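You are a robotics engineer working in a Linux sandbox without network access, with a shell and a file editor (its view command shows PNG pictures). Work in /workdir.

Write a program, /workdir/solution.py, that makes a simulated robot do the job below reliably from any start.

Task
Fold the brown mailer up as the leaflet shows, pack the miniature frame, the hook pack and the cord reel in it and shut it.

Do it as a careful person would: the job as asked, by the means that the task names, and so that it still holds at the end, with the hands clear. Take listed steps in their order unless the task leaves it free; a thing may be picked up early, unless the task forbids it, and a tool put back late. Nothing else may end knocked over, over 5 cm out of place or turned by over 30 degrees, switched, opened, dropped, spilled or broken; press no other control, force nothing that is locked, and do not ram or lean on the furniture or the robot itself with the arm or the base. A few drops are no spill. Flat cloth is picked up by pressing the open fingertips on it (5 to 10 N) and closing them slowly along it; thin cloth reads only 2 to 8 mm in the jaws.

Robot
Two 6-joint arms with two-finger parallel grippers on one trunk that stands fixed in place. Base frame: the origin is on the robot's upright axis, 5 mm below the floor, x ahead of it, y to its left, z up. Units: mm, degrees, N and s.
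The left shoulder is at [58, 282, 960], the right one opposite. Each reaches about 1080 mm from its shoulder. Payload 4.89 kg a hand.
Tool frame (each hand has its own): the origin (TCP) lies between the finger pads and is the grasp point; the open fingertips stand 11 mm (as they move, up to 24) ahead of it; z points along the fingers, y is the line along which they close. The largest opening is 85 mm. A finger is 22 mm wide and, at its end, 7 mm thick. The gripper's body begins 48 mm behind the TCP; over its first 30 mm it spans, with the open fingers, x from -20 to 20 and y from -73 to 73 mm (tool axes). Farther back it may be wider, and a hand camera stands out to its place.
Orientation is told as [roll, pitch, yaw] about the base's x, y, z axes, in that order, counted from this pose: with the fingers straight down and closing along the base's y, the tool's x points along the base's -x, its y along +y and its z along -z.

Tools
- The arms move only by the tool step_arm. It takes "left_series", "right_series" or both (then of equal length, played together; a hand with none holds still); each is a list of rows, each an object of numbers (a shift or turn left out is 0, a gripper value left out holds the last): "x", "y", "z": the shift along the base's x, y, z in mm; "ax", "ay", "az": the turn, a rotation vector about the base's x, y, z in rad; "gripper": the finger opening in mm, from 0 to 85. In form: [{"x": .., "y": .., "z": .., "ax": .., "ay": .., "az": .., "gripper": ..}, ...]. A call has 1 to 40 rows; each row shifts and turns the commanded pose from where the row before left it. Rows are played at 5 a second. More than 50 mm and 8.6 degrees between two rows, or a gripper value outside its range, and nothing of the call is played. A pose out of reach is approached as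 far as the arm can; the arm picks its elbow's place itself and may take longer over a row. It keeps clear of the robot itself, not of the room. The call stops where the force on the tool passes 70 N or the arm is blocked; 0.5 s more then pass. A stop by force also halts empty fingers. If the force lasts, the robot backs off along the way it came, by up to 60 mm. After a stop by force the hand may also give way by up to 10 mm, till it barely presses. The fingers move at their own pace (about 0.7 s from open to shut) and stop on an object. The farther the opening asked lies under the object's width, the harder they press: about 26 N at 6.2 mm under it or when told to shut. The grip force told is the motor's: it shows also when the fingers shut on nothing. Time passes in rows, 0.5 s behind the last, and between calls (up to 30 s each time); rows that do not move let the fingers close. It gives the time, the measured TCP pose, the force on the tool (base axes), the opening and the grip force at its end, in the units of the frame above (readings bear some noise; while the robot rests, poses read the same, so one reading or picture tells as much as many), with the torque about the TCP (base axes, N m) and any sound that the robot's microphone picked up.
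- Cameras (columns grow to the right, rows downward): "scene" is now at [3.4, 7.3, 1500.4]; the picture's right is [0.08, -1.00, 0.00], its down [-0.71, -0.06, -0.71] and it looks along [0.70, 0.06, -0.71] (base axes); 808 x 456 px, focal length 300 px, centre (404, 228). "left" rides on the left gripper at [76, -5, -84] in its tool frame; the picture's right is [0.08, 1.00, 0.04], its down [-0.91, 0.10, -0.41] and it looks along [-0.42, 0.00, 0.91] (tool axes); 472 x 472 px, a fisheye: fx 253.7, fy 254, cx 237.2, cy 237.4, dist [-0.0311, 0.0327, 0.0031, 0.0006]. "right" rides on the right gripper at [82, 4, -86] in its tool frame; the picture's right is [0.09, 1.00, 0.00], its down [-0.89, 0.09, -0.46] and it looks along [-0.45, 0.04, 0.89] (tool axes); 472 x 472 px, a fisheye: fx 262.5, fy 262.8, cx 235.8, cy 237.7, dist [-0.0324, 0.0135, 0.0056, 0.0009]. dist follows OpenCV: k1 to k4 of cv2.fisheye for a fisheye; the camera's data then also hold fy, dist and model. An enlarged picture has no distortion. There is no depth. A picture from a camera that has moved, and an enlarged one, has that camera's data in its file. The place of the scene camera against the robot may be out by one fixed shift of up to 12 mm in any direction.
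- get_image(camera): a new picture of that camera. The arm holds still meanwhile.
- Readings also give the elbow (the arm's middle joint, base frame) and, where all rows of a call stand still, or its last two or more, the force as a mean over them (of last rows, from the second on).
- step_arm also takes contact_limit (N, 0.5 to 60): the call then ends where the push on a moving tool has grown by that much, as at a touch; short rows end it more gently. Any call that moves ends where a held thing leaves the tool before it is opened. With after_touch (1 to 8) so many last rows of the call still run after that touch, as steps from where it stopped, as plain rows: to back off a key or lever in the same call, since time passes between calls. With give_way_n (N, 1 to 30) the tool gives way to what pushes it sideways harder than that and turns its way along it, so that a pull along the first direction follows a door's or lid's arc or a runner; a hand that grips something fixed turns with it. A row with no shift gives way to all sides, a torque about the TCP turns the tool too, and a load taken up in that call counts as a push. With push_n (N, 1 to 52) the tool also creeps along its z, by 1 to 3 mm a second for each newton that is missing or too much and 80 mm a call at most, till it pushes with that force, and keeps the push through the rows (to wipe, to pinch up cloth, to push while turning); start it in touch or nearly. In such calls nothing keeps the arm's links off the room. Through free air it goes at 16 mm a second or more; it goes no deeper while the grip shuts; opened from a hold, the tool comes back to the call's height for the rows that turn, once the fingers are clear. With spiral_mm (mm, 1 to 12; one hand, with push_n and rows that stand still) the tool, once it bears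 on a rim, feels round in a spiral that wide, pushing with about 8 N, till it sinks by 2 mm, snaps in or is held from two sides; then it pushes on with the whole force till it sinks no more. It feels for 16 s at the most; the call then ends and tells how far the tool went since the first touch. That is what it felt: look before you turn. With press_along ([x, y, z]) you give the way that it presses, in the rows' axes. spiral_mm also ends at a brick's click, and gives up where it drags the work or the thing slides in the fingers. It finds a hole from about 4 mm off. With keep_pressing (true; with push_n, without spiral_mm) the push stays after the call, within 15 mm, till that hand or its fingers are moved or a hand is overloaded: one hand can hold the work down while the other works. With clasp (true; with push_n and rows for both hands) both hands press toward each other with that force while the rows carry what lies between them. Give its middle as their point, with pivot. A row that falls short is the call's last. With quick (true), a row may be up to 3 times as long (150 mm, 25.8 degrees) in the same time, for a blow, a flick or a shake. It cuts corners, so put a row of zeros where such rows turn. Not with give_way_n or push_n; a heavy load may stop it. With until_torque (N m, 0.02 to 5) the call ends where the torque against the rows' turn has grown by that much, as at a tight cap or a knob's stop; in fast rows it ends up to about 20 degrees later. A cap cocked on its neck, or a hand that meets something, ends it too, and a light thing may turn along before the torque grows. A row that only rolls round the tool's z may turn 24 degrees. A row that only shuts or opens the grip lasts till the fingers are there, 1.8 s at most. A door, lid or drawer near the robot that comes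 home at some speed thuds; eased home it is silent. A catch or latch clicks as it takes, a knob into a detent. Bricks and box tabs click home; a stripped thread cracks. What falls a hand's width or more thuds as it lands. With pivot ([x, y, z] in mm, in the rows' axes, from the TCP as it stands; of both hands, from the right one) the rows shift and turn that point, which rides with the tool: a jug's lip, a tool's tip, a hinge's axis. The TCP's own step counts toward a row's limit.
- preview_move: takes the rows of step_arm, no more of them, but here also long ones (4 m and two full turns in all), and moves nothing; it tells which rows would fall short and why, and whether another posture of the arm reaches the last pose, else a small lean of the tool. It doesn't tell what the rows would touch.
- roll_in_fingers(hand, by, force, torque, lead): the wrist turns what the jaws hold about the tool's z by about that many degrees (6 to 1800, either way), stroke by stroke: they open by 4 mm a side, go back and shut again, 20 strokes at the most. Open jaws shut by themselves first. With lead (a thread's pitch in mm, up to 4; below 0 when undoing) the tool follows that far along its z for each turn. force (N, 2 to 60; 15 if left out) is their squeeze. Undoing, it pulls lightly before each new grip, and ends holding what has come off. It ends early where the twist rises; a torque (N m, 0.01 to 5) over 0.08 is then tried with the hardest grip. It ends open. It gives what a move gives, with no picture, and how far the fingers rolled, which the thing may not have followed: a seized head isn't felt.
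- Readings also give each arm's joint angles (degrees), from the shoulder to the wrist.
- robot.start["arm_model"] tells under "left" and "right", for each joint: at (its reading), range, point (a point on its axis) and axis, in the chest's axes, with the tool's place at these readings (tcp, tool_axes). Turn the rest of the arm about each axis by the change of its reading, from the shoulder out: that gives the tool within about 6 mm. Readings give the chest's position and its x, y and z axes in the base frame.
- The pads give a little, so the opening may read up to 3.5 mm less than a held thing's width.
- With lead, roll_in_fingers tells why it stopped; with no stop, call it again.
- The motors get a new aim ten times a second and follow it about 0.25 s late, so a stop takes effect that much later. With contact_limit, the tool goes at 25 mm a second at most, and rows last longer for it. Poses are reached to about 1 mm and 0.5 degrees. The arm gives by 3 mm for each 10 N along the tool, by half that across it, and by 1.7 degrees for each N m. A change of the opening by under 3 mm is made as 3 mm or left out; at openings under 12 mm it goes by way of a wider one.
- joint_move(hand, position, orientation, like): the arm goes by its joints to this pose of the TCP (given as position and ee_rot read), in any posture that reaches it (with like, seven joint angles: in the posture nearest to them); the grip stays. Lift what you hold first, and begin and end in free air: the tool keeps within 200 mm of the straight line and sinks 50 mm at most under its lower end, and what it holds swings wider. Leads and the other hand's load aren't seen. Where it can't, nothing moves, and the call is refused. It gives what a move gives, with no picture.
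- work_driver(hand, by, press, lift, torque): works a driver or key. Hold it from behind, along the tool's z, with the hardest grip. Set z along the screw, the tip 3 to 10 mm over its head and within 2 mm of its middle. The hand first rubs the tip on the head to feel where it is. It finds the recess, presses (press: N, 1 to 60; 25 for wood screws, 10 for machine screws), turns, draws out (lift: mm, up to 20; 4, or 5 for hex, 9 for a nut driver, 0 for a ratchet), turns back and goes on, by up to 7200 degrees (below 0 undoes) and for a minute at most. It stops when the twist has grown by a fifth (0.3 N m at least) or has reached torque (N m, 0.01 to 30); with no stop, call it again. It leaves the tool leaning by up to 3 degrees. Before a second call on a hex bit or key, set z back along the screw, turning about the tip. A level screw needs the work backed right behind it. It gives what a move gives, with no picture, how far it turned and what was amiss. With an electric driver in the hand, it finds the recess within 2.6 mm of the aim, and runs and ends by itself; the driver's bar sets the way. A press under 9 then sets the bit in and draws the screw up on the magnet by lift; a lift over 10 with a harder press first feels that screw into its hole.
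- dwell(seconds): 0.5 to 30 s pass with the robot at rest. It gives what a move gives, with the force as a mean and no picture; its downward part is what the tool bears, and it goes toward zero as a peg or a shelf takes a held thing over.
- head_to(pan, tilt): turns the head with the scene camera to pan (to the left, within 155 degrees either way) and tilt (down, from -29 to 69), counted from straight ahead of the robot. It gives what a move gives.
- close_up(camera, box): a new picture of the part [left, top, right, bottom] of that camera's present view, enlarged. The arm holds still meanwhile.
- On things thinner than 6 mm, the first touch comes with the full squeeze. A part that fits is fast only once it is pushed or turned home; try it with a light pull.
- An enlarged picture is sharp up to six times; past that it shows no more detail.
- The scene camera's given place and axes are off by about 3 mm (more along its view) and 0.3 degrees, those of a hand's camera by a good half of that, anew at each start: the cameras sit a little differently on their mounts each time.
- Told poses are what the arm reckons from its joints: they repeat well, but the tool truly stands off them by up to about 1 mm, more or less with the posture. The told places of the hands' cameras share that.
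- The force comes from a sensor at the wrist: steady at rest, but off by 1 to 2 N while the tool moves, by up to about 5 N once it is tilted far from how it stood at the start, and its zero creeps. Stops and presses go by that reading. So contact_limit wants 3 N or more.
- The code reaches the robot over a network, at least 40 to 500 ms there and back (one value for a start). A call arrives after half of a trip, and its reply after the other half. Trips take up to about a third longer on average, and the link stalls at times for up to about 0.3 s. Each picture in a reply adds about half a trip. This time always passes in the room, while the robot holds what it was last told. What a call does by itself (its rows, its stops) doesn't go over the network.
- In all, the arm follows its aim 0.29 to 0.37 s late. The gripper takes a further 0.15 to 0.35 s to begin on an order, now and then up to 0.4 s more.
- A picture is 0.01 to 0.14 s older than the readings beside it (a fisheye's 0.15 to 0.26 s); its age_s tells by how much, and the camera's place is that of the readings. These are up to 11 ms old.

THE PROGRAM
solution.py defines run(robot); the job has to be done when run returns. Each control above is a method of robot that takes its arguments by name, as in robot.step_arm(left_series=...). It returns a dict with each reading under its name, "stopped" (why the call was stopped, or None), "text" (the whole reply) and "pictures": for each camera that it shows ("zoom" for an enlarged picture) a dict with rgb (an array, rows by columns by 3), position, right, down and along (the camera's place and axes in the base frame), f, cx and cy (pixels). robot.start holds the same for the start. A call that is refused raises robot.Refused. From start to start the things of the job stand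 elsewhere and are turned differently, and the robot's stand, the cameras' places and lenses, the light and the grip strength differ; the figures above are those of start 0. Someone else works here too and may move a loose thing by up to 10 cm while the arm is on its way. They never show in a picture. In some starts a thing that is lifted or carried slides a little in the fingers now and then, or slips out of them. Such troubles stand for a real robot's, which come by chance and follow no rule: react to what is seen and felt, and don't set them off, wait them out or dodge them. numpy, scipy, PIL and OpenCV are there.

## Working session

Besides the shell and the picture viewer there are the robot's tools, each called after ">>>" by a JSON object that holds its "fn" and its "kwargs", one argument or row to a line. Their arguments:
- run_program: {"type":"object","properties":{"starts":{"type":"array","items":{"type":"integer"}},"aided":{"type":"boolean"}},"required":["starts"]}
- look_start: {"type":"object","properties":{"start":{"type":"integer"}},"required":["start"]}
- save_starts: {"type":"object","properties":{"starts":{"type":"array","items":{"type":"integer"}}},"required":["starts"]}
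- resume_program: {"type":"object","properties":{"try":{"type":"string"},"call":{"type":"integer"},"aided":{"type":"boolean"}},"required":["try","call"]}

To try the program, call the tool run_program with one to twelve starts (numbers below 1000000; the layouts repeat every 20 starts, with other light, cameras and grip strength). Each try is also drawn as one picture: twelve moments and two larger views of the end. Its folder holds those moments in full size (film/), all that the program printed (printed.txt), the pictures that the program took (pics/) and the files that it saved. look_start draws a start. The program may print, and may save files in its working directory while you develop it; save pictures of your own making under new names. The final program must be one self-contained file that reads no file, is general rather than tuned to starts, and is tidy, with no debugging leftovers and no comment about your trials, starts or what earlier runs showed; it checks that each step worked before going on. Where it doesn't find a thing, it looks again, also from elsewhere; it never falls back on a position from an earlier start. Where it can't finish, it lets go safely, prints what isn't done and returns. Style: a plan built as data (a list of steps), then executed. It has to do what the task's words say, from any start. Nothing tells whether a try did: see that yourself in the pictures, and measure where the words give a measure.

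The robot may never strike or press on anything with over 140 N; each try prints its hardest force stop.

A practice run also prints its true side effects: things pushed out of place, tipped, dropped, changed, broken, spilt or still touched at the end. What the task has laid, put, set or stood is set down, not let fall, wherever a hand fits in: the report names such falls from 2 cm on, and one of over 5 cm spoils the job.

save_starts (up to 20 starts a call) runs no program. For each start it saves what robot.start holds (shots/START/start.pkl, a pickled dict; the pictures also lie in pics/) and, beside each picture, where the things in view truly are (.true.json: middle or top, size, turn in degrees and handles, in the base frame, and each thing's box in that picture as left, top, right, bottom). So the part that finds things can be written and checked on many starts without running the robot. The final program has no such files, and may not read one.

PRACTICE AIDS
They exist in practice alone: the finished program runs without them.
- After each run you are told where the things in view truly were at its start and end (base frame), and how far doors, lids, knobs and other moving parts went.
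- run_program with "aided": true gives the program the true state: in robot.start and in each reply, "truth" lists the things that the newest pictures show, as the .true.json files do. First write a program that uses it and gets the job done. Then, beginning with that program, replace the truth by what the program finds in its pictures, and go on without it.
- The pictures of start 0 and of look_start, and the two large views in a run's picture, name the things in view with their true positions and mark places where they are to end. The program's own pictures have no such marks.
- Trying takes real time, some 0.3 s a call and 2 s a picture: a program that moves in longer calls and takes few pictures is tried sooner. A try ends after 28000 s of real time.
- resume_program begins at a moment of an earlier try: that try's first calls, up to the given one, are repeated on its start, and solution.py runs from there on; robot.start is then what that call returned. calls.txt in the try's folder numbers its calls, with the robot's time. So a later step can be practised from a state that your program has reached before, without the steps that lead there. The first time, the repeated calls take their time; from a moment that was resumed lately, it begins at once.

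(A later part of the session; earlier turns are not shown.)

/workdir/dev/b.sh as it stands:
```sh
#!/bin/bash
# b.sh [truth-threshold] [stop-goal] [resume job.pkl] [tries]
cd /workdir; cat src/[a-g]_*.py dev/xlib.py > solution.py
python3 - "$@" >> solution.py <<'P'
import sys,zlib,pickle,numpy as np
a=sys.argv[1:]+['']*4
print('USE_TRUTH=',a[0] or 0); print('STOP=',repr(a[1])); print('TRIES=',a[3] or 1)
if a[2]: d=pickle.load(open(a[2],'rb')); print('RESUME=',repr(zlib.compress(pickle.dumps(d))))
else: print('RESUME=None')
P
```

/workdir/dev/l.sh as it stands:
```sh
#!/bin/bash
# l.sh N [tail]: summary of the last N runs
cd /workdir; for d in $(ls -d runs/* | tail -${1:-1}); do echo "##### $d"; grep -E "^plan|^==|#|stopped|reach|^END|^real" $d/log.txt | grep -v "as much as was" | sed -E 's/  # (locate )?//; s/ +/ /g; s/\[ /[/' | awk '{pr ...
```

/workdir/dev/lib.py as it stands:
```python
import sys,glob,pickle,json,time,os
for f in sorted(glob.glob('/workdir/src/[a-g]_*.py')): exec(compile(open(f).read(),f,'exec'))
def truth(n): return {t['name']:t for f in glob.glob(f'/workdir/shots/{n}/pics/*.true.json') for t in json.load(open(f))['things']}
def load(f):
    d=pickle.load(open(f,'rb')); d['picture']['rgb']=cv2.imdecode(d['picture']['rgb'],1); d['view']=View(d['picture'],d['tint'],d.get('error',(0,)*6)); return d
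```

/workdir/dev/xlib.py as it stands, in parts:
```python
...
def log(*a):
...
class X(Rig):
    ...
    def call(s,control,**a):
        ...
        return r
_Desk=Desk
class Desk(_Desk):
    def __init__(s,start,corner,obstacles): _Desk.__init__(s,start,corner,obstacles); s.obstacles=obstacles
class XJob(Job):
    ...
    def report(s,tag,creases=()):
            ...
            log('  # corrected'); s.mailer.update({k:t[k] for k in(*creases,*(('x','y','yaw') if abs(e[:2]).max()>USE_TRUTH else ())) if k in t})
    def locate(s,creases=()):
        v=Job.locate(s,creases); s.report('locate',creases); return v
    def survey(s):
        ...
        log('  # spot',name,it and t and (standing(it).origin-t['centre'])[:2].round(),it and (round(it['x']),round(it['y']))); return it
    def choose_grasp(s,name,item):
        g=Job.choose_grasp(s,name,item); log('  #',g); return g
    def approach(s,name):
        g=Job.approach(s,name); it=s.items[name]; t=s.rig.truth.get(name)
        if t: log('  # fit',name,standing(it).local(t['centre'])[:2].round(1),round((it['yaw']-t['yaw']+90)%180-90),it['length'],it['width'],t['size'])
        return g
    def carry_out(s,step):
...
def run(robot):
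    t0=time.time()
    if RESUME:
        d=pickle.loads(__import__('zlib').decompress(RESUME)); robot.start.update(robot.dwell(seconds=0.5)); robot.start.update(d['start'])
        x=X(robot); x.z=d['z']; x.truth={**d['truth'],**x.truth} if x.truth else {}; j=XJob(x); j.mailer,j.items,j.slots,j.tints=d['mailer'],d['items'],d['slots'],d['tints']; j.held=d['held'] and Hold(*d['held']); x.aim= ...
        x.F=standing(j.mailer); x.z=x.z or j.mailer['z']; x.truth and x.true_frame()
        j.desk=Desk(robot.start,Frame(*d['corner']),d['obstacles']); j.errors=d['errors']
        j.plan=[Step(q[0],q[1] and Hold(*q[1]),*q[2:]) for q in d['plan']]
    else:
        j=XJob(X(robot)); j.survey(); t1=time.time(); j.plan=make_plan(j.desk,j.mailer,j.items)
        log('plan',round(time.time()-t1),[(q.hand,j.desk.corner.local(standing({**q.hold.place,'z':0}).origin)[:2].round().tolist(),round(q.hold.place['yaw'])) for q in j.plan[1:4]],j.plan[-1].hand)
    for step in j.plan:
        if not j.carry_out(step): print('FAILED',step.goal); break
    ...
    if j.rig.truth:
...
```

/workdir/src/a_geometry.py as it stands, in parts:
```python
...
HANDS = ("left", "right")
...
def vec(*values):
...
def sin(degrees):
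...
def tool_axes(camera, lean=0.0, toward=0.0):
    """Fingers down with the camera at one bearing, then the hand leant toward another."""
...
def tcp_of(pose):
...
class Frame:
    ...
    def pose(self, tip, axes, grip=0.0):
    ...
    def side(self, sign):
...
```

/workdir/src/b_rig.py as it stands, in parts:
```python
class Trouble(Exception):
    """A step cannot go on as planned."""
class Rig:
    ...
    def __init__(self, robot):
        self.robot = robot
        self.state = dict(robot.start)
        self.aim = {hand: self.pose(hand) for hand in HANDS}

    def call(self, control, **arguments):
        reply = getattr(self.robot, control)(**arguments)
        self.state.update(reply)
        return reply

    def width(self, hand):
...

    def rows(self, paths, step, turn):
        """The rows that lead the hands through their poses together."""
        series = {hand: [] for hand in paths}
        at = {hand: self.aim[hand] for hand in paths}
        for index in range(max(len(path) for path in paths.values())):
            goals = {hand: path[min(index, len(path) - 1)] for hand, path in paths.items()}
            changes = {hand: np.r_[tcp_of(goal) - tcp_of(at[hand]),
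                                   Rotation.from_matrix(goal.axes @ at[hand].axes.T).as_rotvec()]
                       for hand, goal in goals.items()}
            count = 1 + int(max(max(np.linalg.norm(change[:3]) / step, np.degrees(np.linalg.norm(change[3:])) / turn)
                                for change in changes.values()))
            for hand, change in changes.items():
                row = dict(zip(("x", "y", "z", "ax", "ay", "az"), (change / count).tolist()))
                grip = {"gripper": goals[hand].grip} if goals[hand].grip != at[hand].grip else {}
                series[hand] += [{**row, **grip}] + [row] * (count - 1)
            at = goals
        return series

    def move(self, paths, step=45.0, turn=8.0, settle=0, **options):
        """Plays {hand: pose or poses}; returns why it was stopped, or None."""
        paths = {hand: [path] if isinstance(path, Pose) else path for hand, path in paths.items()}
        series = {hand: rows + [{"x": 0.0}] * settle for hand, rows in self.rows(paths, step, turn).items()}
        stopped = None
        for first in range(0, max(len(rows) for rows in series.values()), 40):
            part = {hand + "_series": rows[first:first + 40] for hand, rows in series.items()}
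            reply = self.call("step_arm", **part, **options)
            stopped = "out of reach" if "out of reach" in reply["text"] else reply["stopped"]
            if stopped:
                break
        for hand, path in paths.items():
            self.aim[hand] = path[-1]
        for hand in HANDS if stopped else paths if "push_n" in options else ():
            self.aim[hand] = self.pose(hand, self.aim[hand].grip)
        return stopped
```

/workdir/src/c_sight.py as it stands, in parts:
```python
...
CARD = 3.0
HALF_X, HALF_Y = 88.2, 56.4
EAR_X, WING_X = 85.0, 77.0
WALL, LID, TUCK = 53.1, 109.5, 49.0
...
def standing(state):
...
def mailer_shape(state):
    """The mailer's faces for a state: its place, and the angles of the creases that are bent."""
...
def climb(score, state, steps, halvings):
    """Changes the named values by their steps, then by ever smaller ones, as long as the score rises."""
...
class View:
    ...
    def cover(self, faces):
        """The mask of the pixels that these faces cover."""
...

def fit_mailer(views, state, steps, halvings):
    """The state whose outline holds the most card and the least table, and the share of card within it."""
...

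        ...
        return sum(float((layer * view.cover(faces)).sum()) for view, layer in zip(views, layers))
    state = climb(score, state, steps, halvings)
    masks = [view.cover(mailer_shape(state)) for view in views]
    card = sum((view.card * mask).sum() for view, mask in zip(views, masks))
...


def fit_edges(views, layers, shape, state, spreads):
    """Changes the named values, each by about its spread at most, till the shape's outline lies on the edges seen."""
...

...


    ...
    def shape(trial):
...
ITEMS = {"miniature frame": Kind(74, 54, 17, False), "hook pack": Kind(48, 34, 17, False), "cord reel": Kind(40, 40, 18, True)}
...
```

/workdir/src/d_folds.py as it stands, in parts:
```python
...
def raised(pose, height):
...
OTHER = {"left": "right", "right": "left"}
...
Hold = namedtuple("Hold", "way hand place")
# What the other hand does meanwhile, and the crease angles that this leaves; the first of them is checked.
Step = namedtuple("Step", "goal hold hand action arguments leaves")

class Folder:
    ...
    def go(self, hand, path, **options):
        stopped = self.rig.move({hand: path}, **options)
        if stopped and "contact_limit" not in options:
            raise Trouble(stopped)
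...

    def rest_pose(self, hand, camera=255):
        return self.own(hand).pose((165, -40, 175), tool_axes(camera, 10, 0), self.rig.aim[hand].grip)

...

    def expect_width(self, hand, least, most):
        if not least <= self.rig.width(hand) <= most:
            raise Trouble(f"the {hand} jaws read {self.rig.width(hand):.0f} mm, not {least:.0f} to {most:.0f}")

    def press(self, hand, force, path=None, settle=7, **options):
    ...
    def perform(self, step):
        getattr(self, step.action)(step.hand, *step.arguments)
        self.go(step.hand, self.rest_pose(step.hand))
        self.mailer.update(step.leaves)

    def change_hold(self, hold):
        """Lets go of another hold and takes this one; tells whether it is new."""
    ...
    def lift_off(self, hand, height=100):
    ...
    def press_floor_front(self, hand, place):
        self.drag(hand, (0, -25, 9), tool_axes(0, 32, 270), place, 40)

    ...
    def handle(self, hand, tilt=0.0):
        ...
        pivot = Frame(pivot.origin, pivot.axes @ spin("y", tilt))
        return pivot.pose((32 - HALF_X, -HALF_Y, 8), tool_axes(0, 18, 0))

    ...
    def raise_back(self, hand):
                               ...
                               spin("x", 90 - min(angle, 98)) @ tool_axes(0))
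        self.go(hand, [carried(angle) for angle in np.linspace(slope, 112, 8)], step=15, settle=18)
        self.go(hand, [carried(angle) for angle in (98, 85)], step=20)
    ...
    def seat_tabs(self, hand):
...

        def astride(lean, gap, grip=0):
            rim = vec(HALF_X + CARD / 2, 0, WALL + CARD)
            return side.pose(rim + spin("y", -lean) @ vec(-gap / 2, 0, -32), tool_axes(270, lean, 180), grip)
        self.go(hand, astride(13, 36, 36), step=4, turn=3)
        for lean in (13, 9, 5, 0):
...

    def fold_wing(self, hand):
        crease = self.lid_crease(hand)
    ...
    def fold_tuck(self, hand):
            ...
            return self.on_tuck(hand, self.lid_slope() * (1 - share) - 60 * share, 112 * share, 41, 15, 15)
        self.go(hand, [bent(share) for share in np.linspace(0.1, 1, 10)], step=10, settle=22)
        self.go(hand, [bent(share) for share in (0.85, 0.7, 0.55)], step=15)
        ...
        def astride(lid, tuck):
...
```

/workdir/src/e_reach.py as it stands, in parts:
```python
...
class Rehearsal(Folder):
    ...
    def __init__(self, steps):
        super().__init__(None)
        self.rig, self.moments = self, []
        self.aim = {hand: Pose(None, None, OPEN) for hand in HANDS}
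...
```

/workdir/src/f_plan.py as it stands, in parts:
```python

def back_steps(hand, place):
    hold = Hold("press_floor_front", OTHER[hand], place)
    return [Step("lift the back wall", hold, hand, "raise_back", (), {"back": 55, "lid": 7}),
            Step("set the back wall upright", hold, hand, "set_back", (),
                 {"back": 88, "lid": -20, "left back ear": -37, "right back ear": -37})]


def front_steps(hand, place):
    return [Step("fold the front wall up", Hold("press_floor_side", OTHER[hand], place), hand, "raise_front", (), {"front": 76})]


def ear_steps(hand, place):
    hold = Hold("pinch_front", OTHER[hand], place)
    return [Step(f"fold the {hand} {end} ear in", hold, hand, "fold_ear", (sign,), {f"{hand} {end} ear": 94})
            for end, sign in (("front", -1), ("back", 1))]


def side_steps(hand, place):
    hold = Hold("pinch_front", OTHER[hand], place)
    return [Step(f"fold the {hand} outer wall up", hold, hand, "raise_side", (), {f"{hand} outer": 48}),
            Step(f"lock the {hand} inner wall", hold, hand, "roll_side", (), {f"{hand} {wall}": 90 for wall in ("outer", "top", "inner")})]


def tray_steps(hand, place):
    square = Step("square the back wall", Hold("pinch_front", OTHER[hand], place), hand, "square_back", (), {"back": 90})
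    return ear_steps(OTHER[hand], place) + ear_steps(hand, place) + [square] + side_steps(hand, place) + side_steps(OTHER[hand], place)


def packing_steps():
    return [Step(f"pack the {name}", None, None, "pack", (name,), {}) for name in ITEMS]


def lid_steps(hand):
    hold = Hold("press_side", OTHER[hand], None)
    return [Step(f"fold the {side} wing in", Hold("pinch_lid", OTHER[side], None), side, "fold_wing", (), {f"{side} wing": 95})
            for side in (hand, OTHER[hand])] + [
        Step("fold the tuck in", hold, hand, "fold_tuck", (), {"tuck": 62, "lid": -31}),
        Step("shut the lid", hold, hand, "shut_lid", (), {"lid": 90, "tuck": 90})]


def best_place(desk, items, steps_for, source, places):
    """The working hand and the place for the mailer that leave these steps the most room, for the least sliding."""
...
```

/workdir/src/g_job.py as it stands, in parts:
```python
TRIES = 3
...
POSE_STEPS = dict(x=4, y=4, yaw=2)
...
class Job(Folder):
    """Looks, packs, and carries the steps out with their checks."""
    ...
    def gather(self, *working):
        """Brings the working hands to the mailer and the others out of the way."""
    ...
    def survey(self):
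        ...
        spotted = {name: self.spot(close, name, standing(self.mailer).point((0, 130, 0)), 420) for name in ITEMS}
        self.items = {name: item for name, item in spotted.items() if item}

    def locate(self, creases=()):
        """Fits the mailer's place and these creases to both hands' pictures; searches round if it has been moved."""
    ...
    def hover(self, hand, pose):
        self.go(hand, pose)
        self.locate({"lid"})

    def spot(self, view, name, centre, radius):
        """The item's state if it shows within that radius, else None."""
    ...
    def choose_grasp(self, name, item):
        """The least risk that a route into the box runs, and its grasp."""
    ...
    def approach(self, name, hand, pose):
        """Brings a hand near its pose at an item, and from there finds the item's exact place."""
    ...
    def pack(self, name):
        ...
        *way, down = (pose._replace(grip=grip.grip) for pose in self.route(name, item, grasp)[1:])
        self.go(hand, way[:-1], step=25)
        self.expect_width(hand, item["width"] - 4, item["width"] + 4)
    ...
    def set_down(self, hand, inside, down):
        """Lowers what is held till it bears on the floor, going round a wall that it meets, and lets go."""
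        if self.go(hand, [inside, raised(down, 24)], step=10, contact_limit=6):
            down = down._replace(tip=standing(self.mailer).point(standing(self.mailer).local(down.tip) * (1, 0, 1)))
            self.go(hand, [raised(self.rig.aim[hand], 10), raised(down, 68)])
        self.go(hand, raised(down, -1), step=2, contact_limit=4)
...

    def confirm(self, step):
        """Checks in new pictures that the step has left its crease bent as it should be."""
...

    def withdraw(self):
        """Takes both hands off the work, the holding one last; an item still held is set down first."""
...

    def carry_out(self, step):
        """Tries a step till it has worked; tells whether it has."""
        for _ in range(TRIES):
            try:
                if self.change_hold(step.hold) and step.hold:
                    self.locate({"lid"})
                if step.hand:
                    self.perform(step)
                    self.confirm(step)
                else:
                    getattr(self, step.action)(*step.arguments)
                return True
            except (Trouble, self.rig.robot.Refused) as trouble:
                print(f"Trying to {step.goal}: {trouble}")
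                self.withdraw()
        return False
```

```bash
cd /workdir && python3 - <<'E'
p='src/b_rig.py'; s=open(p).read()
s=s.replace('''        self.state = dict(robot.start)
''','''        self.state, self.clicks = dict(robot.start), 0
''').replace('''        self.state.update(reply)
''','''        self.state.update(reply)
        self.clicks += sum(line.count("click") for line in reply["text"].splitlines() if line.startswith("heard"))
''')
a=s.index("    def rows")
s=s[:a]+'''    def rows(self, paths, step, turn):
        """The rows that lead the hands through their poses together, and which pose each row heads for."""
        series, heading = {hand: [] for hand in paths}, []
        at = {hand: self.aim[hand] for hand in paths}
        for index, poses in enumerate(zip(*paths.values())):
            goals = dict(zip(paths, poses))
            changes = {hand: np.r_[tcp_of(goal) - tcp_of(at[hand]),
                                   Rotation.from_matrix(goal.axes @ at[hand].axes.T).as_rotvec()]
                       for hand, goal in goals.items()}
            count = 1 + int(max(max(np.linalg.norm(change[:3]) / step, np.degrees(np.linalg.norm(change[3:])) / turn)
                                for change in changes.values()))
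            for hand, change in changes.items():
                row = dict(zip(("x", "y", "z", "ax", "ay", "az"), (change / count).tolist()))
                grip = {"gripper": goals[hand].grip} if goals[hand].grip != at[hand].grip else {}
                series[hand] += [{**row, **grip}] + [row] * (count - 1)
            heading += [index] * count
            at = goals
        return series, heading

    def move(self, paths, step=45.0, turn=8.0, settle=0, holding=False, **options):
        """Plays {hand: pose or poses}; returns why it was stopped, or None.

        Unless the hand is meant to be holding something, it goes on when card slides out from between its fingers.
        """
        paths = {hand: [path] if isinstance(path, Pose) else path for hand, path in paths.items()}
        paths = {hand: path + path[-1:] * settle for hand, path in paths.items()}
        series, heading = self.rows(paths, step, turn)
        for first in range(0, len(heading), 40):
            reply = self.call("step_arm", **{hand + "_series": rows[first:first + 40] for hand, rows in series.items()}, **options)
            stopped = "out of reach" if "out of reach" in reply["text"] else reply["stopped"]
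            if stopped:
                break
        row = re.search(r"in row (\\d+)", stopped or "")
        reached = heading[:first + (int(row[1]) if row else 40)][-1]
        for hand, path in paths.items():
            self.aim[hand] = path[reached]
        for hand in HANDS if stopped else paths if "push_n" in options else ():
            self.aim[hand] = self.pose(hand, self.aim[hand].grip)
        if stopped and "left the tool" in stopped and not holding:
            return self.move({hand: path[reached:] for hand, path in paths.items()}, step, turn, **options)
        return stopped
'''
open(p,'w').write(s)
p='src/a_geometry.py'; s=open(p).read()
s="import re\n"+s
open(p,'w').write(s)

p='src/c_sight.py'; s=open(p).read()
s=s.replace("def fit_mailer(views, state, steps, halvings):","def fit_mailer(views, state, steps, halvings, guesses=()):")
s=s.replace("    state = climb(score, state, steps, halvings)\n    masks","    state = climb(score, max(({**state, **guess} for guess in ({}, *guesses)), key=score), steps, halvings)\n    masks")
s=s.replace('''def fit_edges(''','''def evidence(views, state, other):
    """From -1 to 1, how much the pictures speak for one state where its outline differs from the other's."""
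    differences = [view.cover(mailer_shape(state)).astype(int) - view.cover(mailer_shape(other)) for view in views]
    favour = sum(((view.card - view.table) * difference).sum() for view, difference in zip(views, differences))
    return favour / max(sum(abs(difference).sum() for difference in differences), 1500)


def fit_edges(''')
open(p,'w').write(s)

p='src/d_folds.py'; s=open(p).read()
s=s.replace('''# What the other hand does meanwhile, and the crease angles that this leaves; the first of them is checked.
Step = namedtuple("Step", "goal hold hand action arguments leaves")''','''# What the other hand does meanwhile, and the crease angles that this leaves. Afterwards its camera, at the bearing
# "look", must not show the angles of a miss, and the measured creases must have their least angles.
Step = namedtuple("Step", "goal hold hand action arguments leaves miss least look", defaults=({}, {}, {}, 255))''')
s=s.replace("pose((165, -40, 175), tool_axes(camera, 10, 0)","pose((165, 20 * sin(camera) - 20, 175), tool_axes(camera, 10, 0)")
s=s.replace("self.go(step.hand, self.rest_pose(step.hand))\n        self.mailer.update","self.go(step.hand, self.rest_pose(step.hand, step.look))\n        self.mailer.update")
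s=s.replace('''        if stopped and "contact_limit" not in options:''','''        if stopped and ("contact_limit" not in options or "left the tool" in stopped or "reach" in stopped):''')
s=s.replace("tool_axes(0, 32, 270), place, 40)","tool_axes(0, 32, 270), place, 36)")
s=s.replace("(32 - HALF_X, -HALF_Y, 8)","(39 - HALF_X, -HALF_Y, 8)")
s=s.replace("for angle in np.linspace(slope, 112, 8)], step=15, settle=18)","for angle in np.linspace(slope, 112, 8)], step=15, settle=18, holding=True)")
s=s.replace("for share in np.linspace(0.1, 1, 10)], step=10, settle=22)","for share in np.linspace(0.1, 1, 10)], step=10, settle=22, holding=True)")
a=s.index("        self.go(hand, astride(13, 36, 36)"); b=s.index("    def fold_wing")
s=s[:a]+'''        clicks = self.rig.clicks
        self.go(hand, astride(11, 36, 36), step=4, turn=3)
        for lean in (11, 7, 3, 0):
            self.go(hand, astride(lean, 13 + 0.8 * lean), step=3, turn=2, settle=3)
            if self.rig.width(hand) < 10.5 + 32 * sin(lean):
                break
        for lean in (14, 18, 22):
            self.go(hand, astride(lean, 9 + 0.62 * lean, depth=32 + lean / 4), step=3, turn=3, settle=2)
        self.go(hand, [astride(22, 24, 38)] * 3 + [astride(0, 10, 38)])
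        top = side.pose((EAR_X - 2, 0, WALL + CARD + 4), tool_axes(270))
        self.go(hand, [raised(top, 8)._replace(grip=38), raised(top, 8)], settle=2)
        self.go(hand, top)
        self.press(hand, 25, settle=12)
        self.lift_off(hand)
        self.expect(self.rig.clicks > clicks, "the tabs did not click home")

'''+s[b:]
s=s.replace("def astride(lean, gap, grip=0):","def astride(lean, gap, grip=0, depth=32):").replace("vec(-gap / 2, 0, -32)","vec(-gap / 2, 0, -depth)")
s=s.replace('''    def expect_width(self, hand, least, most):
        if not least <= self.rig.width(hand) <= most:
            raise Trouble(f"the {hand} jaws read {self.rig.width(hand):.0f} mm, not {least:.0f} to {most:.0f}")
''','''    def expect(self, condition, complaint):
        if not condition:
            raise Trouble(complaint)

    def expect_width(self, hand, least, most):
        width = self.rig.width(hand)
        self.expect(least <= width <= most, f"the {hand} jaws read {width:.0f} mm, not {least:.0f} to {most:.0f}")
''')
open(p,'w').write(s)

p='src/e_reach.py'; s=open(p).read()
s=s.replace("def expect_width(self, hand, least, most):","def expect(self, condition, complaint):").replace("self.rig, self.moments = self, []","self.rig, self.moments, self.clicks = self, [], 0")
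open(p,'w').write(s)

p='src/f_plan.py'; s=open(p).read()
b=s.index("def best_place")
s='''

def back_steps(hand, place):
    hold = Hold("press_floor_front", OTHER[hand], place)
    return [Step("lift the back wall", hold, hand, "raise_back", (), {"back": 55, "lid": 12}, least={"back": 30}),
            Step("set the back wall upright", hold, hand, "set_back", (),
                 {"back": 88, "lid": -18, "left back ear": -37, "right back ear": -37}, least={"back": 74})]


def front_steps(hand, place):
    hold = Hold("press_floor_side", OTHER[hand], place)
    return [Step("fold the front wall up", hold, hand, "raise_front", (), {"front": 78}, {"front": 15})]


def ear_steps(hand, place):
    hold = Hold("pinch_front", OTHER[hand], place)
    return [Step(f"fold the {ear} in", hold, hand, "fold_ear", (end,), {ear: 94}, {ear: miss}, look=look)
            for ear, end, miss, look in ((f"{hand} front ear", -1, 0, 380), (f"{hand} back ear", 1, -37, 255))]


def side_steps(hand, place):
    hold = Hold("pinch_front", OTHER[hand], place)
    walls = [f"{hand} {wall}" for wall in ("outer", "top", "inner")]
    return [Step(f"fold the {hand} outer wall up", hold, hand, "raise_side", (), {walls[0]: 50}, {walls[0]: 0}),
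            Step(f"lock the {hand} inner wall", hold, hand, "roll_side", (), dict.fromkeys(walls, 90), dict.fromkeys(walls, 52))]


def tray_steps(hand, place):
    square = Step("square the back wall", Hold("pinch_front", OTHER[hand], place), hand, "square_back", (), {"back": 90}, least={"back": 80})
    return ear_steps(OTHER[hand], place) + ear_steps(hand, place) + [square] + side_steps(hand, place) + side_steps(OTHER[hand], place)


def packing_steps():
    return [Step(f"pack the {name}", None, None, "pack", (name,)) for name in ITEMS]


def lid_steps(hand):
    hold = Hold("press_side", OTHER[hand], None)
    wings = [Step(f"fold the {side} wing in", Hold("pinch_lid", OTHER[side], None), side, "fold_wing", (),
                  {f"{side} wing": 95}, {f"{side} wing": 0}) for side in (hand, OTHER[hand])]
    return wings + [Step("fold the tuck in", hold, hand, "fold_tuck", (), {"tuck": 62, "lid": -31}, {"tuck": 0}),
                    Step("shut the lid", hold, hand, "shut_lid", (), {"lid": 90, "tuck": 90}, {"tuck": 55}, {"lid": 83})]


'''+s[b:]
open(p,'w').write(s)

p='src/g_job.py'; s=open(p).read()
a=s.index("    def locate"); b=s.index("    def spot(")
s=s[:a]+'''    def locate(self, guesses=()):
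        """Fits the mailer's place, its back wall and its lid to new pictures from both hands, and returns these."""
        views = self.views(*HANDS)
        creases = dict(lid=8) if self.mailer.get("left inner") else dict(lid=8, back=8)
        self.mailer, _ = fit_mailer(views, self.mailer, dict(x=16, y=16, yaw=8, **creases), 3, guesses)
        self.mailer = fit_edges(views, card_layers, mailer_shape, self.mailer, {**POSE_STEPS, **creases})
        return views

    def hover(self, hand, pose):
        """Goes to the pose and looks whether the mailer is still where it was."""
        self.go(hand, pose)
        known = standing(self.mailer)
        self.locate()
        self.expect(np.linalg.norm(known.origin - standing(self.mailer).origin) < 25, "the mailer has been moved")

'''+s[b:]
s=s.replace('self.locate({"lid"})','self.locate()')
s=s.replace('''        self.items = {name: item for name, item in spotted.items() if item}
''','''        self.items = {name: item for name, item in spotted.items() if item}
        self.gather(*HANDS)
''')
s=s.replace("self.go(hand, way[:-1], step=25)","self.go(hand, way[:-1], step=25, holding=True)").replace("step=10, contact_limit=6):","step=10, holding=True, contact_limit=6):").replace("raised(down, 68)])","raised(down, 68)], holding=True)")
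a=s.index("    def confirm"); b=s.index("    def withdraw")
s=s[:a]+'''    def shows_done(self, step):
        """Whether new pictures show the step's folds."""
        views = self.locate([{crease: angle} for crease in step.least for angle in range(-30, 91, 15)])
        return (all(self.mailer[crease] >= angle for crease, angle in step.least.items())
                and evidence(views, {**self.mailer, **{crease: step.leaves[crease] for crease in step.miss}}, {**self.mailer, **step.miss}) > -0.08)

'''+s[b:]
a=s.index("    def carry_out")
s=s[:a]+'''    def carry_out(self, step):
        """Tries a step till it has worked; tells whether it has."""
        before = {crease: self.mailer.get(crease, 0) for crease in step.miss}
        for attempt in range(TRIES):
            try:
                if self.change_hold(step.hold) and step.hold:
                    self.locate()
                if not step.hand:
                    getattr(self, step.action)(*step.arguments)
                elif not (attempt and step.least and self.shows_done(step)):
                    self.perform(step)
                    self.expect(self.shows_done(step), "the pictures do not show the fold")
                return True
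            except (Trouble, self.rig.robot.Refused) as trouble:
                print(f"Trying to {step.goal}: {trouble}")
                self.mailer.update(before)
                self.withdraw()
        return False
'''
open(p,'w').write(s)

p='dev/xlib.py'; s=open(p).read()
s=s.replace('''    def locate(s,creases=()):
        v=Job.locate(s,creases); s.report('locate',creases); return v''','''    def locate(s,*a):
        v=Job.locate(s,*a); s.report('locate',('back','lid')); return v''')
s=s.replace("def approach(s,name):\n        g=Job.approach(s,name);","def approach(s,name,*a):\n        g=Job.approach(s,name,*a);")
s=s.replace('''    def choose_grasp(s,name,item):
        g=Job.choose_grasp(s,name,item); log('  #',g); return g''','''    def choose_grasp(s,name,item):
        g=Job.choose_grasp(s,name,item)
        if inspect.stack(0)[1].function!='choose_draw': log('  # grasp',round(g[0],1),*g[1])
        return g
    def choose_draw(s,name,item):
        g=Job.choose_draw(s,name,item); log('  # draw',round(g[0],1),g[1]); return g''')
s=s.replace("_Desk=Desk\n","_evidence=evidence\ndef evidence(*a):\n    e=_evidence(*a); log(f'  # ev {e:.2f}'); return e\n_Desk=Desk\n")
open(p,'w').write(s)
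E
grep -h -o "stopped in[^']*" runs/03*/log.txt | sed -E 's/[0-9]+/N/g' | sort | uniq -c | cut -c1-200
cat >> dev/xlib.py <<'E'
def fresh(plan):
    P=back_steps('left',None)+front_steps('left',None)+tray_steps('left',None)+packing_steps()+lid_steps('left'); P={q.goal:q for q in P}
    return [P[q.goal]._replace(hold=q.hold,hand=q.hand) for q in plan]
E
sed -i "s/j.plan=\[Step(q\[0\],q\[1\] and Hold(\*q\[1\]),\*q\[2:\]) for q in d\['plan'\]\]/j.plan=fresh([Step(q[0],q[1] and Hold(*q[1]),*q[2:]) for q in d['plan']])/" dev/xlib.py; grep -c "j.plan=fresh" dev/xlib.py; grep "^== lock the left" runs/039_start{2,5,12}/log.txt
```

```text
      1 stopped in row N (left hand): the force on the tool changed by as much as was as
      1 stopped in row N (left hand): the held thing left the tool; the commanded pose is now the measured one
      1 stopped in row N (right hand): the force on the tool changed by as much as was asked; the commanded pose now lies on the row
      1 stopped in row N (right hand): the force on the tool passed its limit at N N (the readings are from after the stop) (hand on the other arm); the co
      1 stopped in row N (right hand): the force on the tool passed its limit at N N (the readings are from after the stop); the commanded pose is now the me
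      2 stopped in row N (right hand): the held thing left the tool; the commanded pose is now the measured one
1
runs/039_start2/log.txt:== lock the left inner wall left call 180 t 362
runs/039_start5/log.txt:== lock the left inner wall left call 187 t 410
runs/039_start12/log.txt:== lock the left inner wall left call 221 t 479
```

```bash
cd /workdir; dev/b.sh 4 "" runs/039_start5/job187.pkl 2 && python3 -c "import solution"; cd dev; python3 t_plan.py 5 17 10
```

```text
5 5 r.far 36 | l [301  49] 7 l.far -8 | r [278  79] 7 x. 71 | l [138 109] -20 r.far 16 | l8L 0.4 | l8L 0.4 | r30R 1.6 >0.5 (12s) r19R 0.2
17 4 l.j6 117 | l [315 127] 27 r.j6 38 | r [335  43] 27 x. 71 | r [255 123] -40 x. 30 | l8L 0.1 | r19R 1.4 >0.3 (2s) r19R 0.3 | l8L 0.2
10 4 x. 164 | r [236  53] -26 r.obst 39 | l [304  56] -26 l.s1 66 | l [194 111] 10 x. 30 | l8R 0.2 | r8R 0.3 | r-8R 0.5
```

>>> {"fn": "resume_program", "kwargs": {
  "try": "039_start5",
  "call": 187,
  "aided": true
}}

```text
start 5: the program ran to its end; ended at 971 s after 269 calls; force stops 0; side effects: none; picture: runs/040_start5/film.png
truly, at the start (base frame, mm): brown mailer middle [736.0, -110.0, 746.0], turned -36.0 degrees; miniature frame middle [672.0, 143.0, 753.0], turned 18.0 degrees; brown mailer inside top [738.0, -107.0, 747.0], turned -36.0 degrees; hook pack middle [779.0, 159.0, 752.0], turned -157.0 degrees; cord reel middle [980.0, -50.0, 753.0], turned 81.0 degrees; door lever middle [744.0, 589.0, 1025.0], turned to -0.0 degrees (shut 0.0, open 40.0); brown mailer front wall middle [687.0, -177.0, 746.0], turned to 0.0 degrees (shut 90.0, open 0.0); brown mailer right front ear middle [777.0, -241.0, 746.0], turned to -0.0 degrees (shut 90.0, open 0.0); brown mailer left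 lid wing middle [755.0, 80.0, 746.0], turned to 0.0 degrees (shut 90.0, open 0.0); brown mailer left front ear middle [599.0, -112.0, 746.0], turned to -0.0 degrees (shut 90.0, open 0.0); mailer leaflet middle [971.0, 192.0, 877.0], turned -43.0 degrees; brown mailer left back ear middle [695.0, 20.0, 746.0], turned to 0.0 degrees (shut 90.0, open 0.0); brown mailer right outer wall middle [829.0, -178.0, 746.0], turned to -0.0 degrees (shut 90.0, open 0.0); brown mailer right wall top middle [853.0, -195.0, 746.0], turned to 0.0 degrees (shut 90.0, open 0.0); brown mailer tuck flap middle [878.0, 86.0, 746.0], turned to -0.0 degrees (shut 90.0, open 0.0); brown mailer left outer wall middle [643.0, -43.0, 746.0], turned to -0.0 degrees (shut 90.0, open 0.0)
truly, at the end (base frame, mm): brown mailer middle [581.0, -57.0, 746.0], turned -58.0 degrees; miniature frame middle [569.0, -12.0, 756.0], turned -153.0 degrees; brown mailer inside top [584.0, -55.0, 747.0], turned -58.0 degrees; hook pack middle [576.0, -89.0, 755.0], turned -147.0 degrees; cord reel middle [623.0, -60.0, 756.0], turned 72.0 degrees; brown mailer left wall top middle [535.0, 15.0, 798.0], turned to 92.5 degrees (shut 90.0, open 0.0); brown mailer right wall top middle [626.0, -129.0, 798.0], turned to 93.6 degrees (shut 90.0, open 0.0); brown mailer left lid wing middle [538.0, 5.0, 790.0], turned to 94.3 degrees (shut 90.0, open 0.0); brown mailer right lid wing middle [618.0, -121.0, 790.0], turned to 97.3 degrees (shut 90.0, open 0.0); brown mailer left outer wall middle [533.0, 18.0, 772.0], turned to 89.5 degrees (shut 90.0, open 0.0); brown mailer right outer wall middle [628.0, -132.0, 772.0], turned to 89.5 degrees (shut 90.0, open 0.0); brown mailer right inner wall middle [624.0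, -126.0, 772.0], turned to 85.6 degrees (shut 90.0, open 0.0); brown mailer lid middle [582.0, -56.0, 808.0], turned to 78.7 degrees (shut 90.0, open 0.0); brown mailer tuck flap middle [536.0, -85.0, 795.0], turned to 98.5 degrees (shut 90.0, open 0.0); brown mailer front wall middle [533.0, -87.0, 772.0], turned to 89.4 degrees (shut 90.0, open 0.0); brown mailer back wall middle [628.0, -27.0, 772.0], turned to 91.1 degrees (shut 90.0, open 0.0)
truly, parts that move: door lever turns from 0 (shut) to 40 (open) degrees: -0 at the start, -0 to -0 on the way, -0 at the end; brown mailer front wall turns from 90 (shut) to 0 (open) degrees: 0 at the start, 0 to 136.8 on the way, 89.4 at the end; brown mailer right front ear turns from 90 (shut) to 0 (open) degrees: -0 at the start, -4.6 to 164.6 on the way, 89.5 at the end; brown mailer left lid wing turns from 90 (shut) to 0 (open) degrees: 0 at the start, 0 to 160.5 on the way, 94.3 at the end; brown mailer left front ear turns from 90 (shut) to 0 (open) degrees: -0 at the start, -4.6 to 162.8 on the way, 89.5 at the end; brown mailer left back ear turns from 90 (shut) to 0 (open) degrees: 0 at the start, -58.8 to 163 on the way, 89.5 at the end; brown mailer right outer wall turns from 90 (shut) to 0 (open) degrees: -0 at the start, -0 to 90.6 on the way, 89.5 at the end; brown mailer right wall top turns from 90 (shut) to 0 (open) degrees: 0 at the start, 0 to 99 on the way, 93.6 at the end
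Trying to pack the hook pack: the hook pack is not seen in the box
Trying to shut the lid: the pictures do not show the fold
Trying to shut the lid: the pictures do not show the fold
FAILED shut the lid
```

```bash
cd /workdir && d=$(ls -d runs/* | tail -1); grep seat_tabs $d/log.txt | cut -c1-130 | head -24; dev/l.sh 1
```

```text
[4] seat_tabs L(-76 1 23|-1 -2 6|37) iL=47 
[5] seat_tabs L(-86 2 24|-15 0 10|14) eLF=90 eLB=90 tL=66 iL=113 
[6] seat_tabs L(-87 2 24|-5 1 12|14) tL=70 iL=110 
[7] seat_tabs L(-88 2 24|-3 0 15|17) tL=79 iL=101 
[8] seat_tabs L(-89 1 23|-5 0 19|19) tL=88 iL=92 ['heard: click, click']
[9] seat_tabs L(-82 1 24|0 0 0|38) 
[10] seat_tabs L(-81 1 67|0 1 0|0) lid=-7 
[11] seat_tabs L(-81 1 59|0 0 0|0) 
[12] seat_tabs L(-80 1 55|-3 -3 25|0) tL=94 iL=87 
[48] seat_tabs R(78 0 22|0 0 2|36) eRF=94 iR=49 
[49] seat_tabs R(87 1 23|8 2 3|13) eRF=90 eRB=90 tR=68 iR=112 
[50] seat_tabs R(87 1 23|-2 -2 10|15) tR=73 iR=107 
[51] seat_tabs R(89 1 22|-2 -3 14|17) tR=81 iR=100 ['heard: click, click']
[52] seat_tabs R(90 0 22|-4 -2 17|19) tR=89 iR=91 
[53] seat_tabs R(85 0 23|0 0 -1|38) 
[54] seat_tabs R(83 0 67|0 0 -1|0) 
[55] seat_tabs R(83 0 59|0 0 0|0) 
[56] seat_tabs R(83 0 55|-1 -6 26|0) tR=95 iR=86 
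##### runs/040_start5

== lock the left inner wall left call 1 t 412 | err [0.3 0.6 -0.4] -0.1 back 89/88 lid -10/-7 | ev 0.39
== fold the right outer wall up right call 17 t 446 | err [-0.8 -0.5 -0.4] 0.6 back 89/88 lid -10/-7 | err [-0.9 -0.7 -0.4] 0.5 back 89/88 lid -11/-7 | err [0. -0.8 -0.4] 0.5 back 89/88 lid -11/-7 | ev 0.47
== lock the right inner wall right call 45 t 500 | err [-0.5 -1. -0.4] -0.1 back 89/89 lid -9/-7 | ev 0.47
== pack the miniature frame None call 61 t 534 | grasp 0.4 left 0 8 -1.0 | err [0. -1. -0.4] -0.2 back 89/89 lid -8/-7 | spot miniature frame [3. -0.] (675, 143) | fit miniature frame [1.2 1. ] -1 76.0 57.5 [76.0, 55.0, 17.0] | spot miniature frame [-0. 2.] (5
== pack the hook pack None call 88 t 598 | grasp 0.4 left 180 8 -1 | err [0.4 -0.8 -0.4] -0.2 back 89/90 lid -6/-6 | spot hook pack [-4. -1.] (775, 158) | fit hook pack [-0.2 -0.7] 0 44.5 32.75 [47.0, 34.0, 17.0] | spot hook pack None None | spot hook pack [-2
== pack the cord reel None call 112 t 641 | grasp 0.9 right 180 30 1 | draw 0.6 left | err [0.9 -1.1 -0.4] 0.4 back 89/90 lid -5/-5 | spot cord reel [-3. -2.] (977, -52) | fit cord reel [0.4 1.8] -81 40 43.0 [41.0, 41.0, 18.0] | grasp 0.3 right 225 19 1 | err 
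== fold the left wing in left call 144 t 720 | err [-1.5 -0.7 -0.4] -0.8 back 89/90 lid -5/-4 | err [0.3 0.2 -0.4] 0.0 back 89/90 lid -3/-5 | err [1.5 -0.5 -0.4] 0.0 back 89/91 lid -4/-6 | ev 0.80
== fold the right wing in right call 164 t 761 | err [0.2 -1.3 -0.4] 0.1 back 89/91 lid -4/-6 | err [-0.3 -1.9 -0.4] -0.1 back 89/91 lid -5/-6 | err [-0.3 -1.5 -0.4] 0.1 back 89/90 lid -5/-6 | ev 0.60
== fold the tuck in left call 188 t 814 | err [0.9 -0.9 -0.4] 0.1 back 89/90 lid -5/-5 | err [0.7 -0.6 -0.4] 0.0 back 89/90 lid -5/-5 | err [0.4 0.1 -0.4] 0.6 back 89/90 lid -31/-32 | ev 0.40
== shut the lid left call 211 t 862 | err [-0.1 -1.1 -0.4] 0.4 back 89/91 lid 81/79 | err [0.1 -1.9 -0.4] 0.3 back 89/91 lid 80/79 | err [0.1 -0.8 -0.4] 0.2 back 89/91 lid 55/79 | corrected | err [0.3 -0.4 -0.4] 0.3 back 91/91 lid 52/79 | corrected | err [0.2 
real 809
END {'F': 89, 'B': 91, 'lid': 79, 'tuck': 98, 'eLF': 90, 'eRF': 90, 'eLB': 90, 'eRB': 90, 'oL': 90, 'oR': 90, 'tL': 92, 'tR': 94, 'iL': 87, 'iR': 86, 'wL': 94, 'wR': 97} [([-45.0, 14.0, 12.0], 0), ([24.0, -21.0, 11.0], 0), ([25.0, 34.0, 12.0], 0)]

Trying to pack the hook pack: the hook pack is not seen in the box
Trying to shut the lid: the pictures do not show the fold
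Trying to shut the lid: the pictures do not show the fold
FAILED shut the lid
```

```bash
cd /workdir; sed -n '/^== shut/,$p' runs/040_start5/log.txt | cut -c1-150 | head -20; python3 dev/m.py -c 3 -s 0.9 runs/040_start5/pics/23[01]_*.png; ls runs/040_start5/film | tail -3
```

```text
== shut the lid left call 211 t 862
[212] shut_lid L(-1 179 91|-1 -1 2|0) 
[213] shut_lid L(1 66 138|-1 0 2|0) lid=-4 
[214] shut_lid L(2 -13 101|-2 1 4|0) lid=55 
[215] shut_lid L(1 -29 114|-1 1 3|42) 
[216] shut_lid L(2 -34 103|-1 0 2|42) tuck=66 
[217] shut_lid L(2 -32 100|-1 -2 2|37) tuck=84 
[218] shut_lid L(2 -30 100|-1 -3 2|34) tuck=95 
[219] shut_lid L(2 -27 98|-1 -3 3|28) tuck=109 
[220] shut_lid L(2 -32 87|2 -3 2|28) lid=64 
[221] shut_lid L(2 -37 72|2 -2 2|28) lid=73 
[222] shut_lid L(2 -45 74|0 2 1|40) tuck=101 
[223] shut_lid L(2 -51 72|1 2 3|50) lid=77 
[224] shut_lid L(2 -52 69|-3 1 13|51) tuck=99 
[225] shut_lid L(2 -49 67|-6 7 24|52) 
[226] shut_lid L(2 -48 66|-8 9 28|53) 
[227] shut_lid L(2 -53 123|0 -1 0|50) 
[228] perform L(-164 -42 175|-1 0 0|50) 
  # locate err [-0.1 -1.1 -0.4] 0.4 back 89/91 lid 81/79
[232] release R(102 -1 42|-2 3 3|40) 
09_755s.png
10_852s.png
11_971s.pngTraceback (most recent call last):
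  File "/workdir/dev/m.py", line 17, in <module>
    h=max(i.shape[0] for i in ims); w=max(i.shape[1] for i in ims); cols=min(cols,len(ims))
ValueError: max() iterable argument is empty
```

View /workdir/dev/m.png

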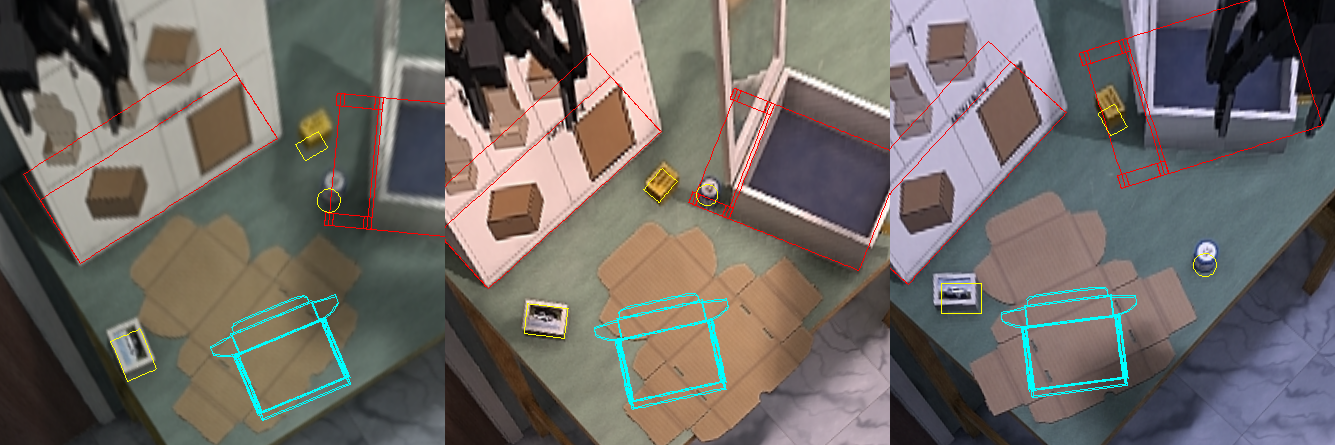

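```bash
cd /workdir && sed -n '/^== pack the min/,/^== fold the left wing/p' runs/040_start5/log.txt | grep -E "set_down|push_aside|draw_nearer" | cut -c1-125; cat > dev/v.py <<'E'
"""v.py run call_cam ... -> dev/m.png"""
from lib import *
ims=[]
for k in sys.argv[2:]:
    d=load(glob.glob(f'/workdir/runs/{sys.argv[1]}/v{k}*.pkl')[0]); v=d['view']; a=(255*(v.rgb[:,:,::-1]/255.)**.75).astype('u1')
    if os.environ.get('L'): a=np.vstack([a,(np.dstack([v.blue,v.table,v.card])*255).astype('u1')])
    ims.append(cv2.resize(a,None,fx=472/v.rgb.shape[0],fy=472/v.rgb.shape[0],interpolation=cv2.INTER_AREA))
cv2.imwrite('/workdir/dev/m.png',np.hstack(ims))
E
ls runs/040_start5/v{09,10,11,14}*.pkl | xargs -n1 basename | tr '\n' ' '
```

```text
[78] set_down L(-6 1 34|0 0 0|56) frame(-6 -1 37 y-90 t0) 
[79] set_down L(-6 1 9|0 0 0|56) frame(-6 -1 12 y-90 t0) 
[80] set_down L(-6 1 8|0 0 0|63) 
[82] push_aside L(36 0 37|0 1 0|0) 
[83] push_aside L(5 1 9|0 0 0|0) frame(-39 -5 12 y-89 t0) 
[100] set_down L(27 -25 33|0 0 0|33) pack(27 -23 36 y-90 t0) 
[101] set_down L(27 -25 9|1 0 0|33) pack(27 -23 12 y-90 t0) 
[102] set_down L(27 -25 8|0 0 0|41) 
[120] draw_nearer L(230 321 32|-2 0 -1|0) 
[121] draw_nearer L(230 322 26|-3 0 5|0) 
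[122] draw_nearer L(162 292 26|-1 0 4|0) reel(161 292 9 y135 t0) 
[124] draw_nearer L(-164 -42 175|0 0 0|0) 
[136] set_down R(23 28 34|0 0 -1|41) mailer(-3 -6 2 y-3 t0) frame(-45 11 12 y-100 t0) pack(19 -28 11 y-93 t0) reel(24 27 37 y
[137] set_down R(24 29 10|0 0 -1|41) reel(24 27 13 y126 t0) 
[138] set_down R(23 28 9|0 0 -1|48) mailer(-1 -6 2 y-3 t0) pack(22 -28 11 y-93 t0) reel(26 27 12 y126 t0) 
v091_left.pkl v092_right.pkl v095_left.pkl v107_left.pkl v111_scene.pkl v112_scene.pkl v115_left.pkl v116_right.pkl v119_left.pkl v143_right.pkl v147_left.pkl v148_right.pkl 
```

```bash
cd /workdir && sed -n '/^\[129\]/,/^\[136\]/p' runs/040_start5/log.txt | cut -c1-190; cd dev; L=1 python3 v.py 040_start5 107 143 230
```

```text
[129] approach R(166 262 91|0 1 -1|85) 
  # spot cord reel [-1. -1.] (915, -14)
  # fit cord reel [-0.7 -0.5] -81 40 42.0 [41.0, 41.0, 18.0]
[132] pack R(163 284 37|0 0 0|60) 
[133] pack R(161 294 6|0 0 0|60) 
[134] pack R(161 293 7|1 0 -1|41) 
[135] pack R(23 -9 76|0 0 0|41) mailer(-6 -13 2 y-6 t0) frame(-48 5 12 y-103 t0) pack(15 -37 11 y-96 t0) reel(24 -10 79 y126 t0) 
[136] set_down R(23 28 34|0 0 -1|41) mailer(-3 -6 2 y-3 t0) frame(-45 11 12 y-100 t0) pack(19 -28 11 y-93 t0) reel(24 27 37 y126 t0) 
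```

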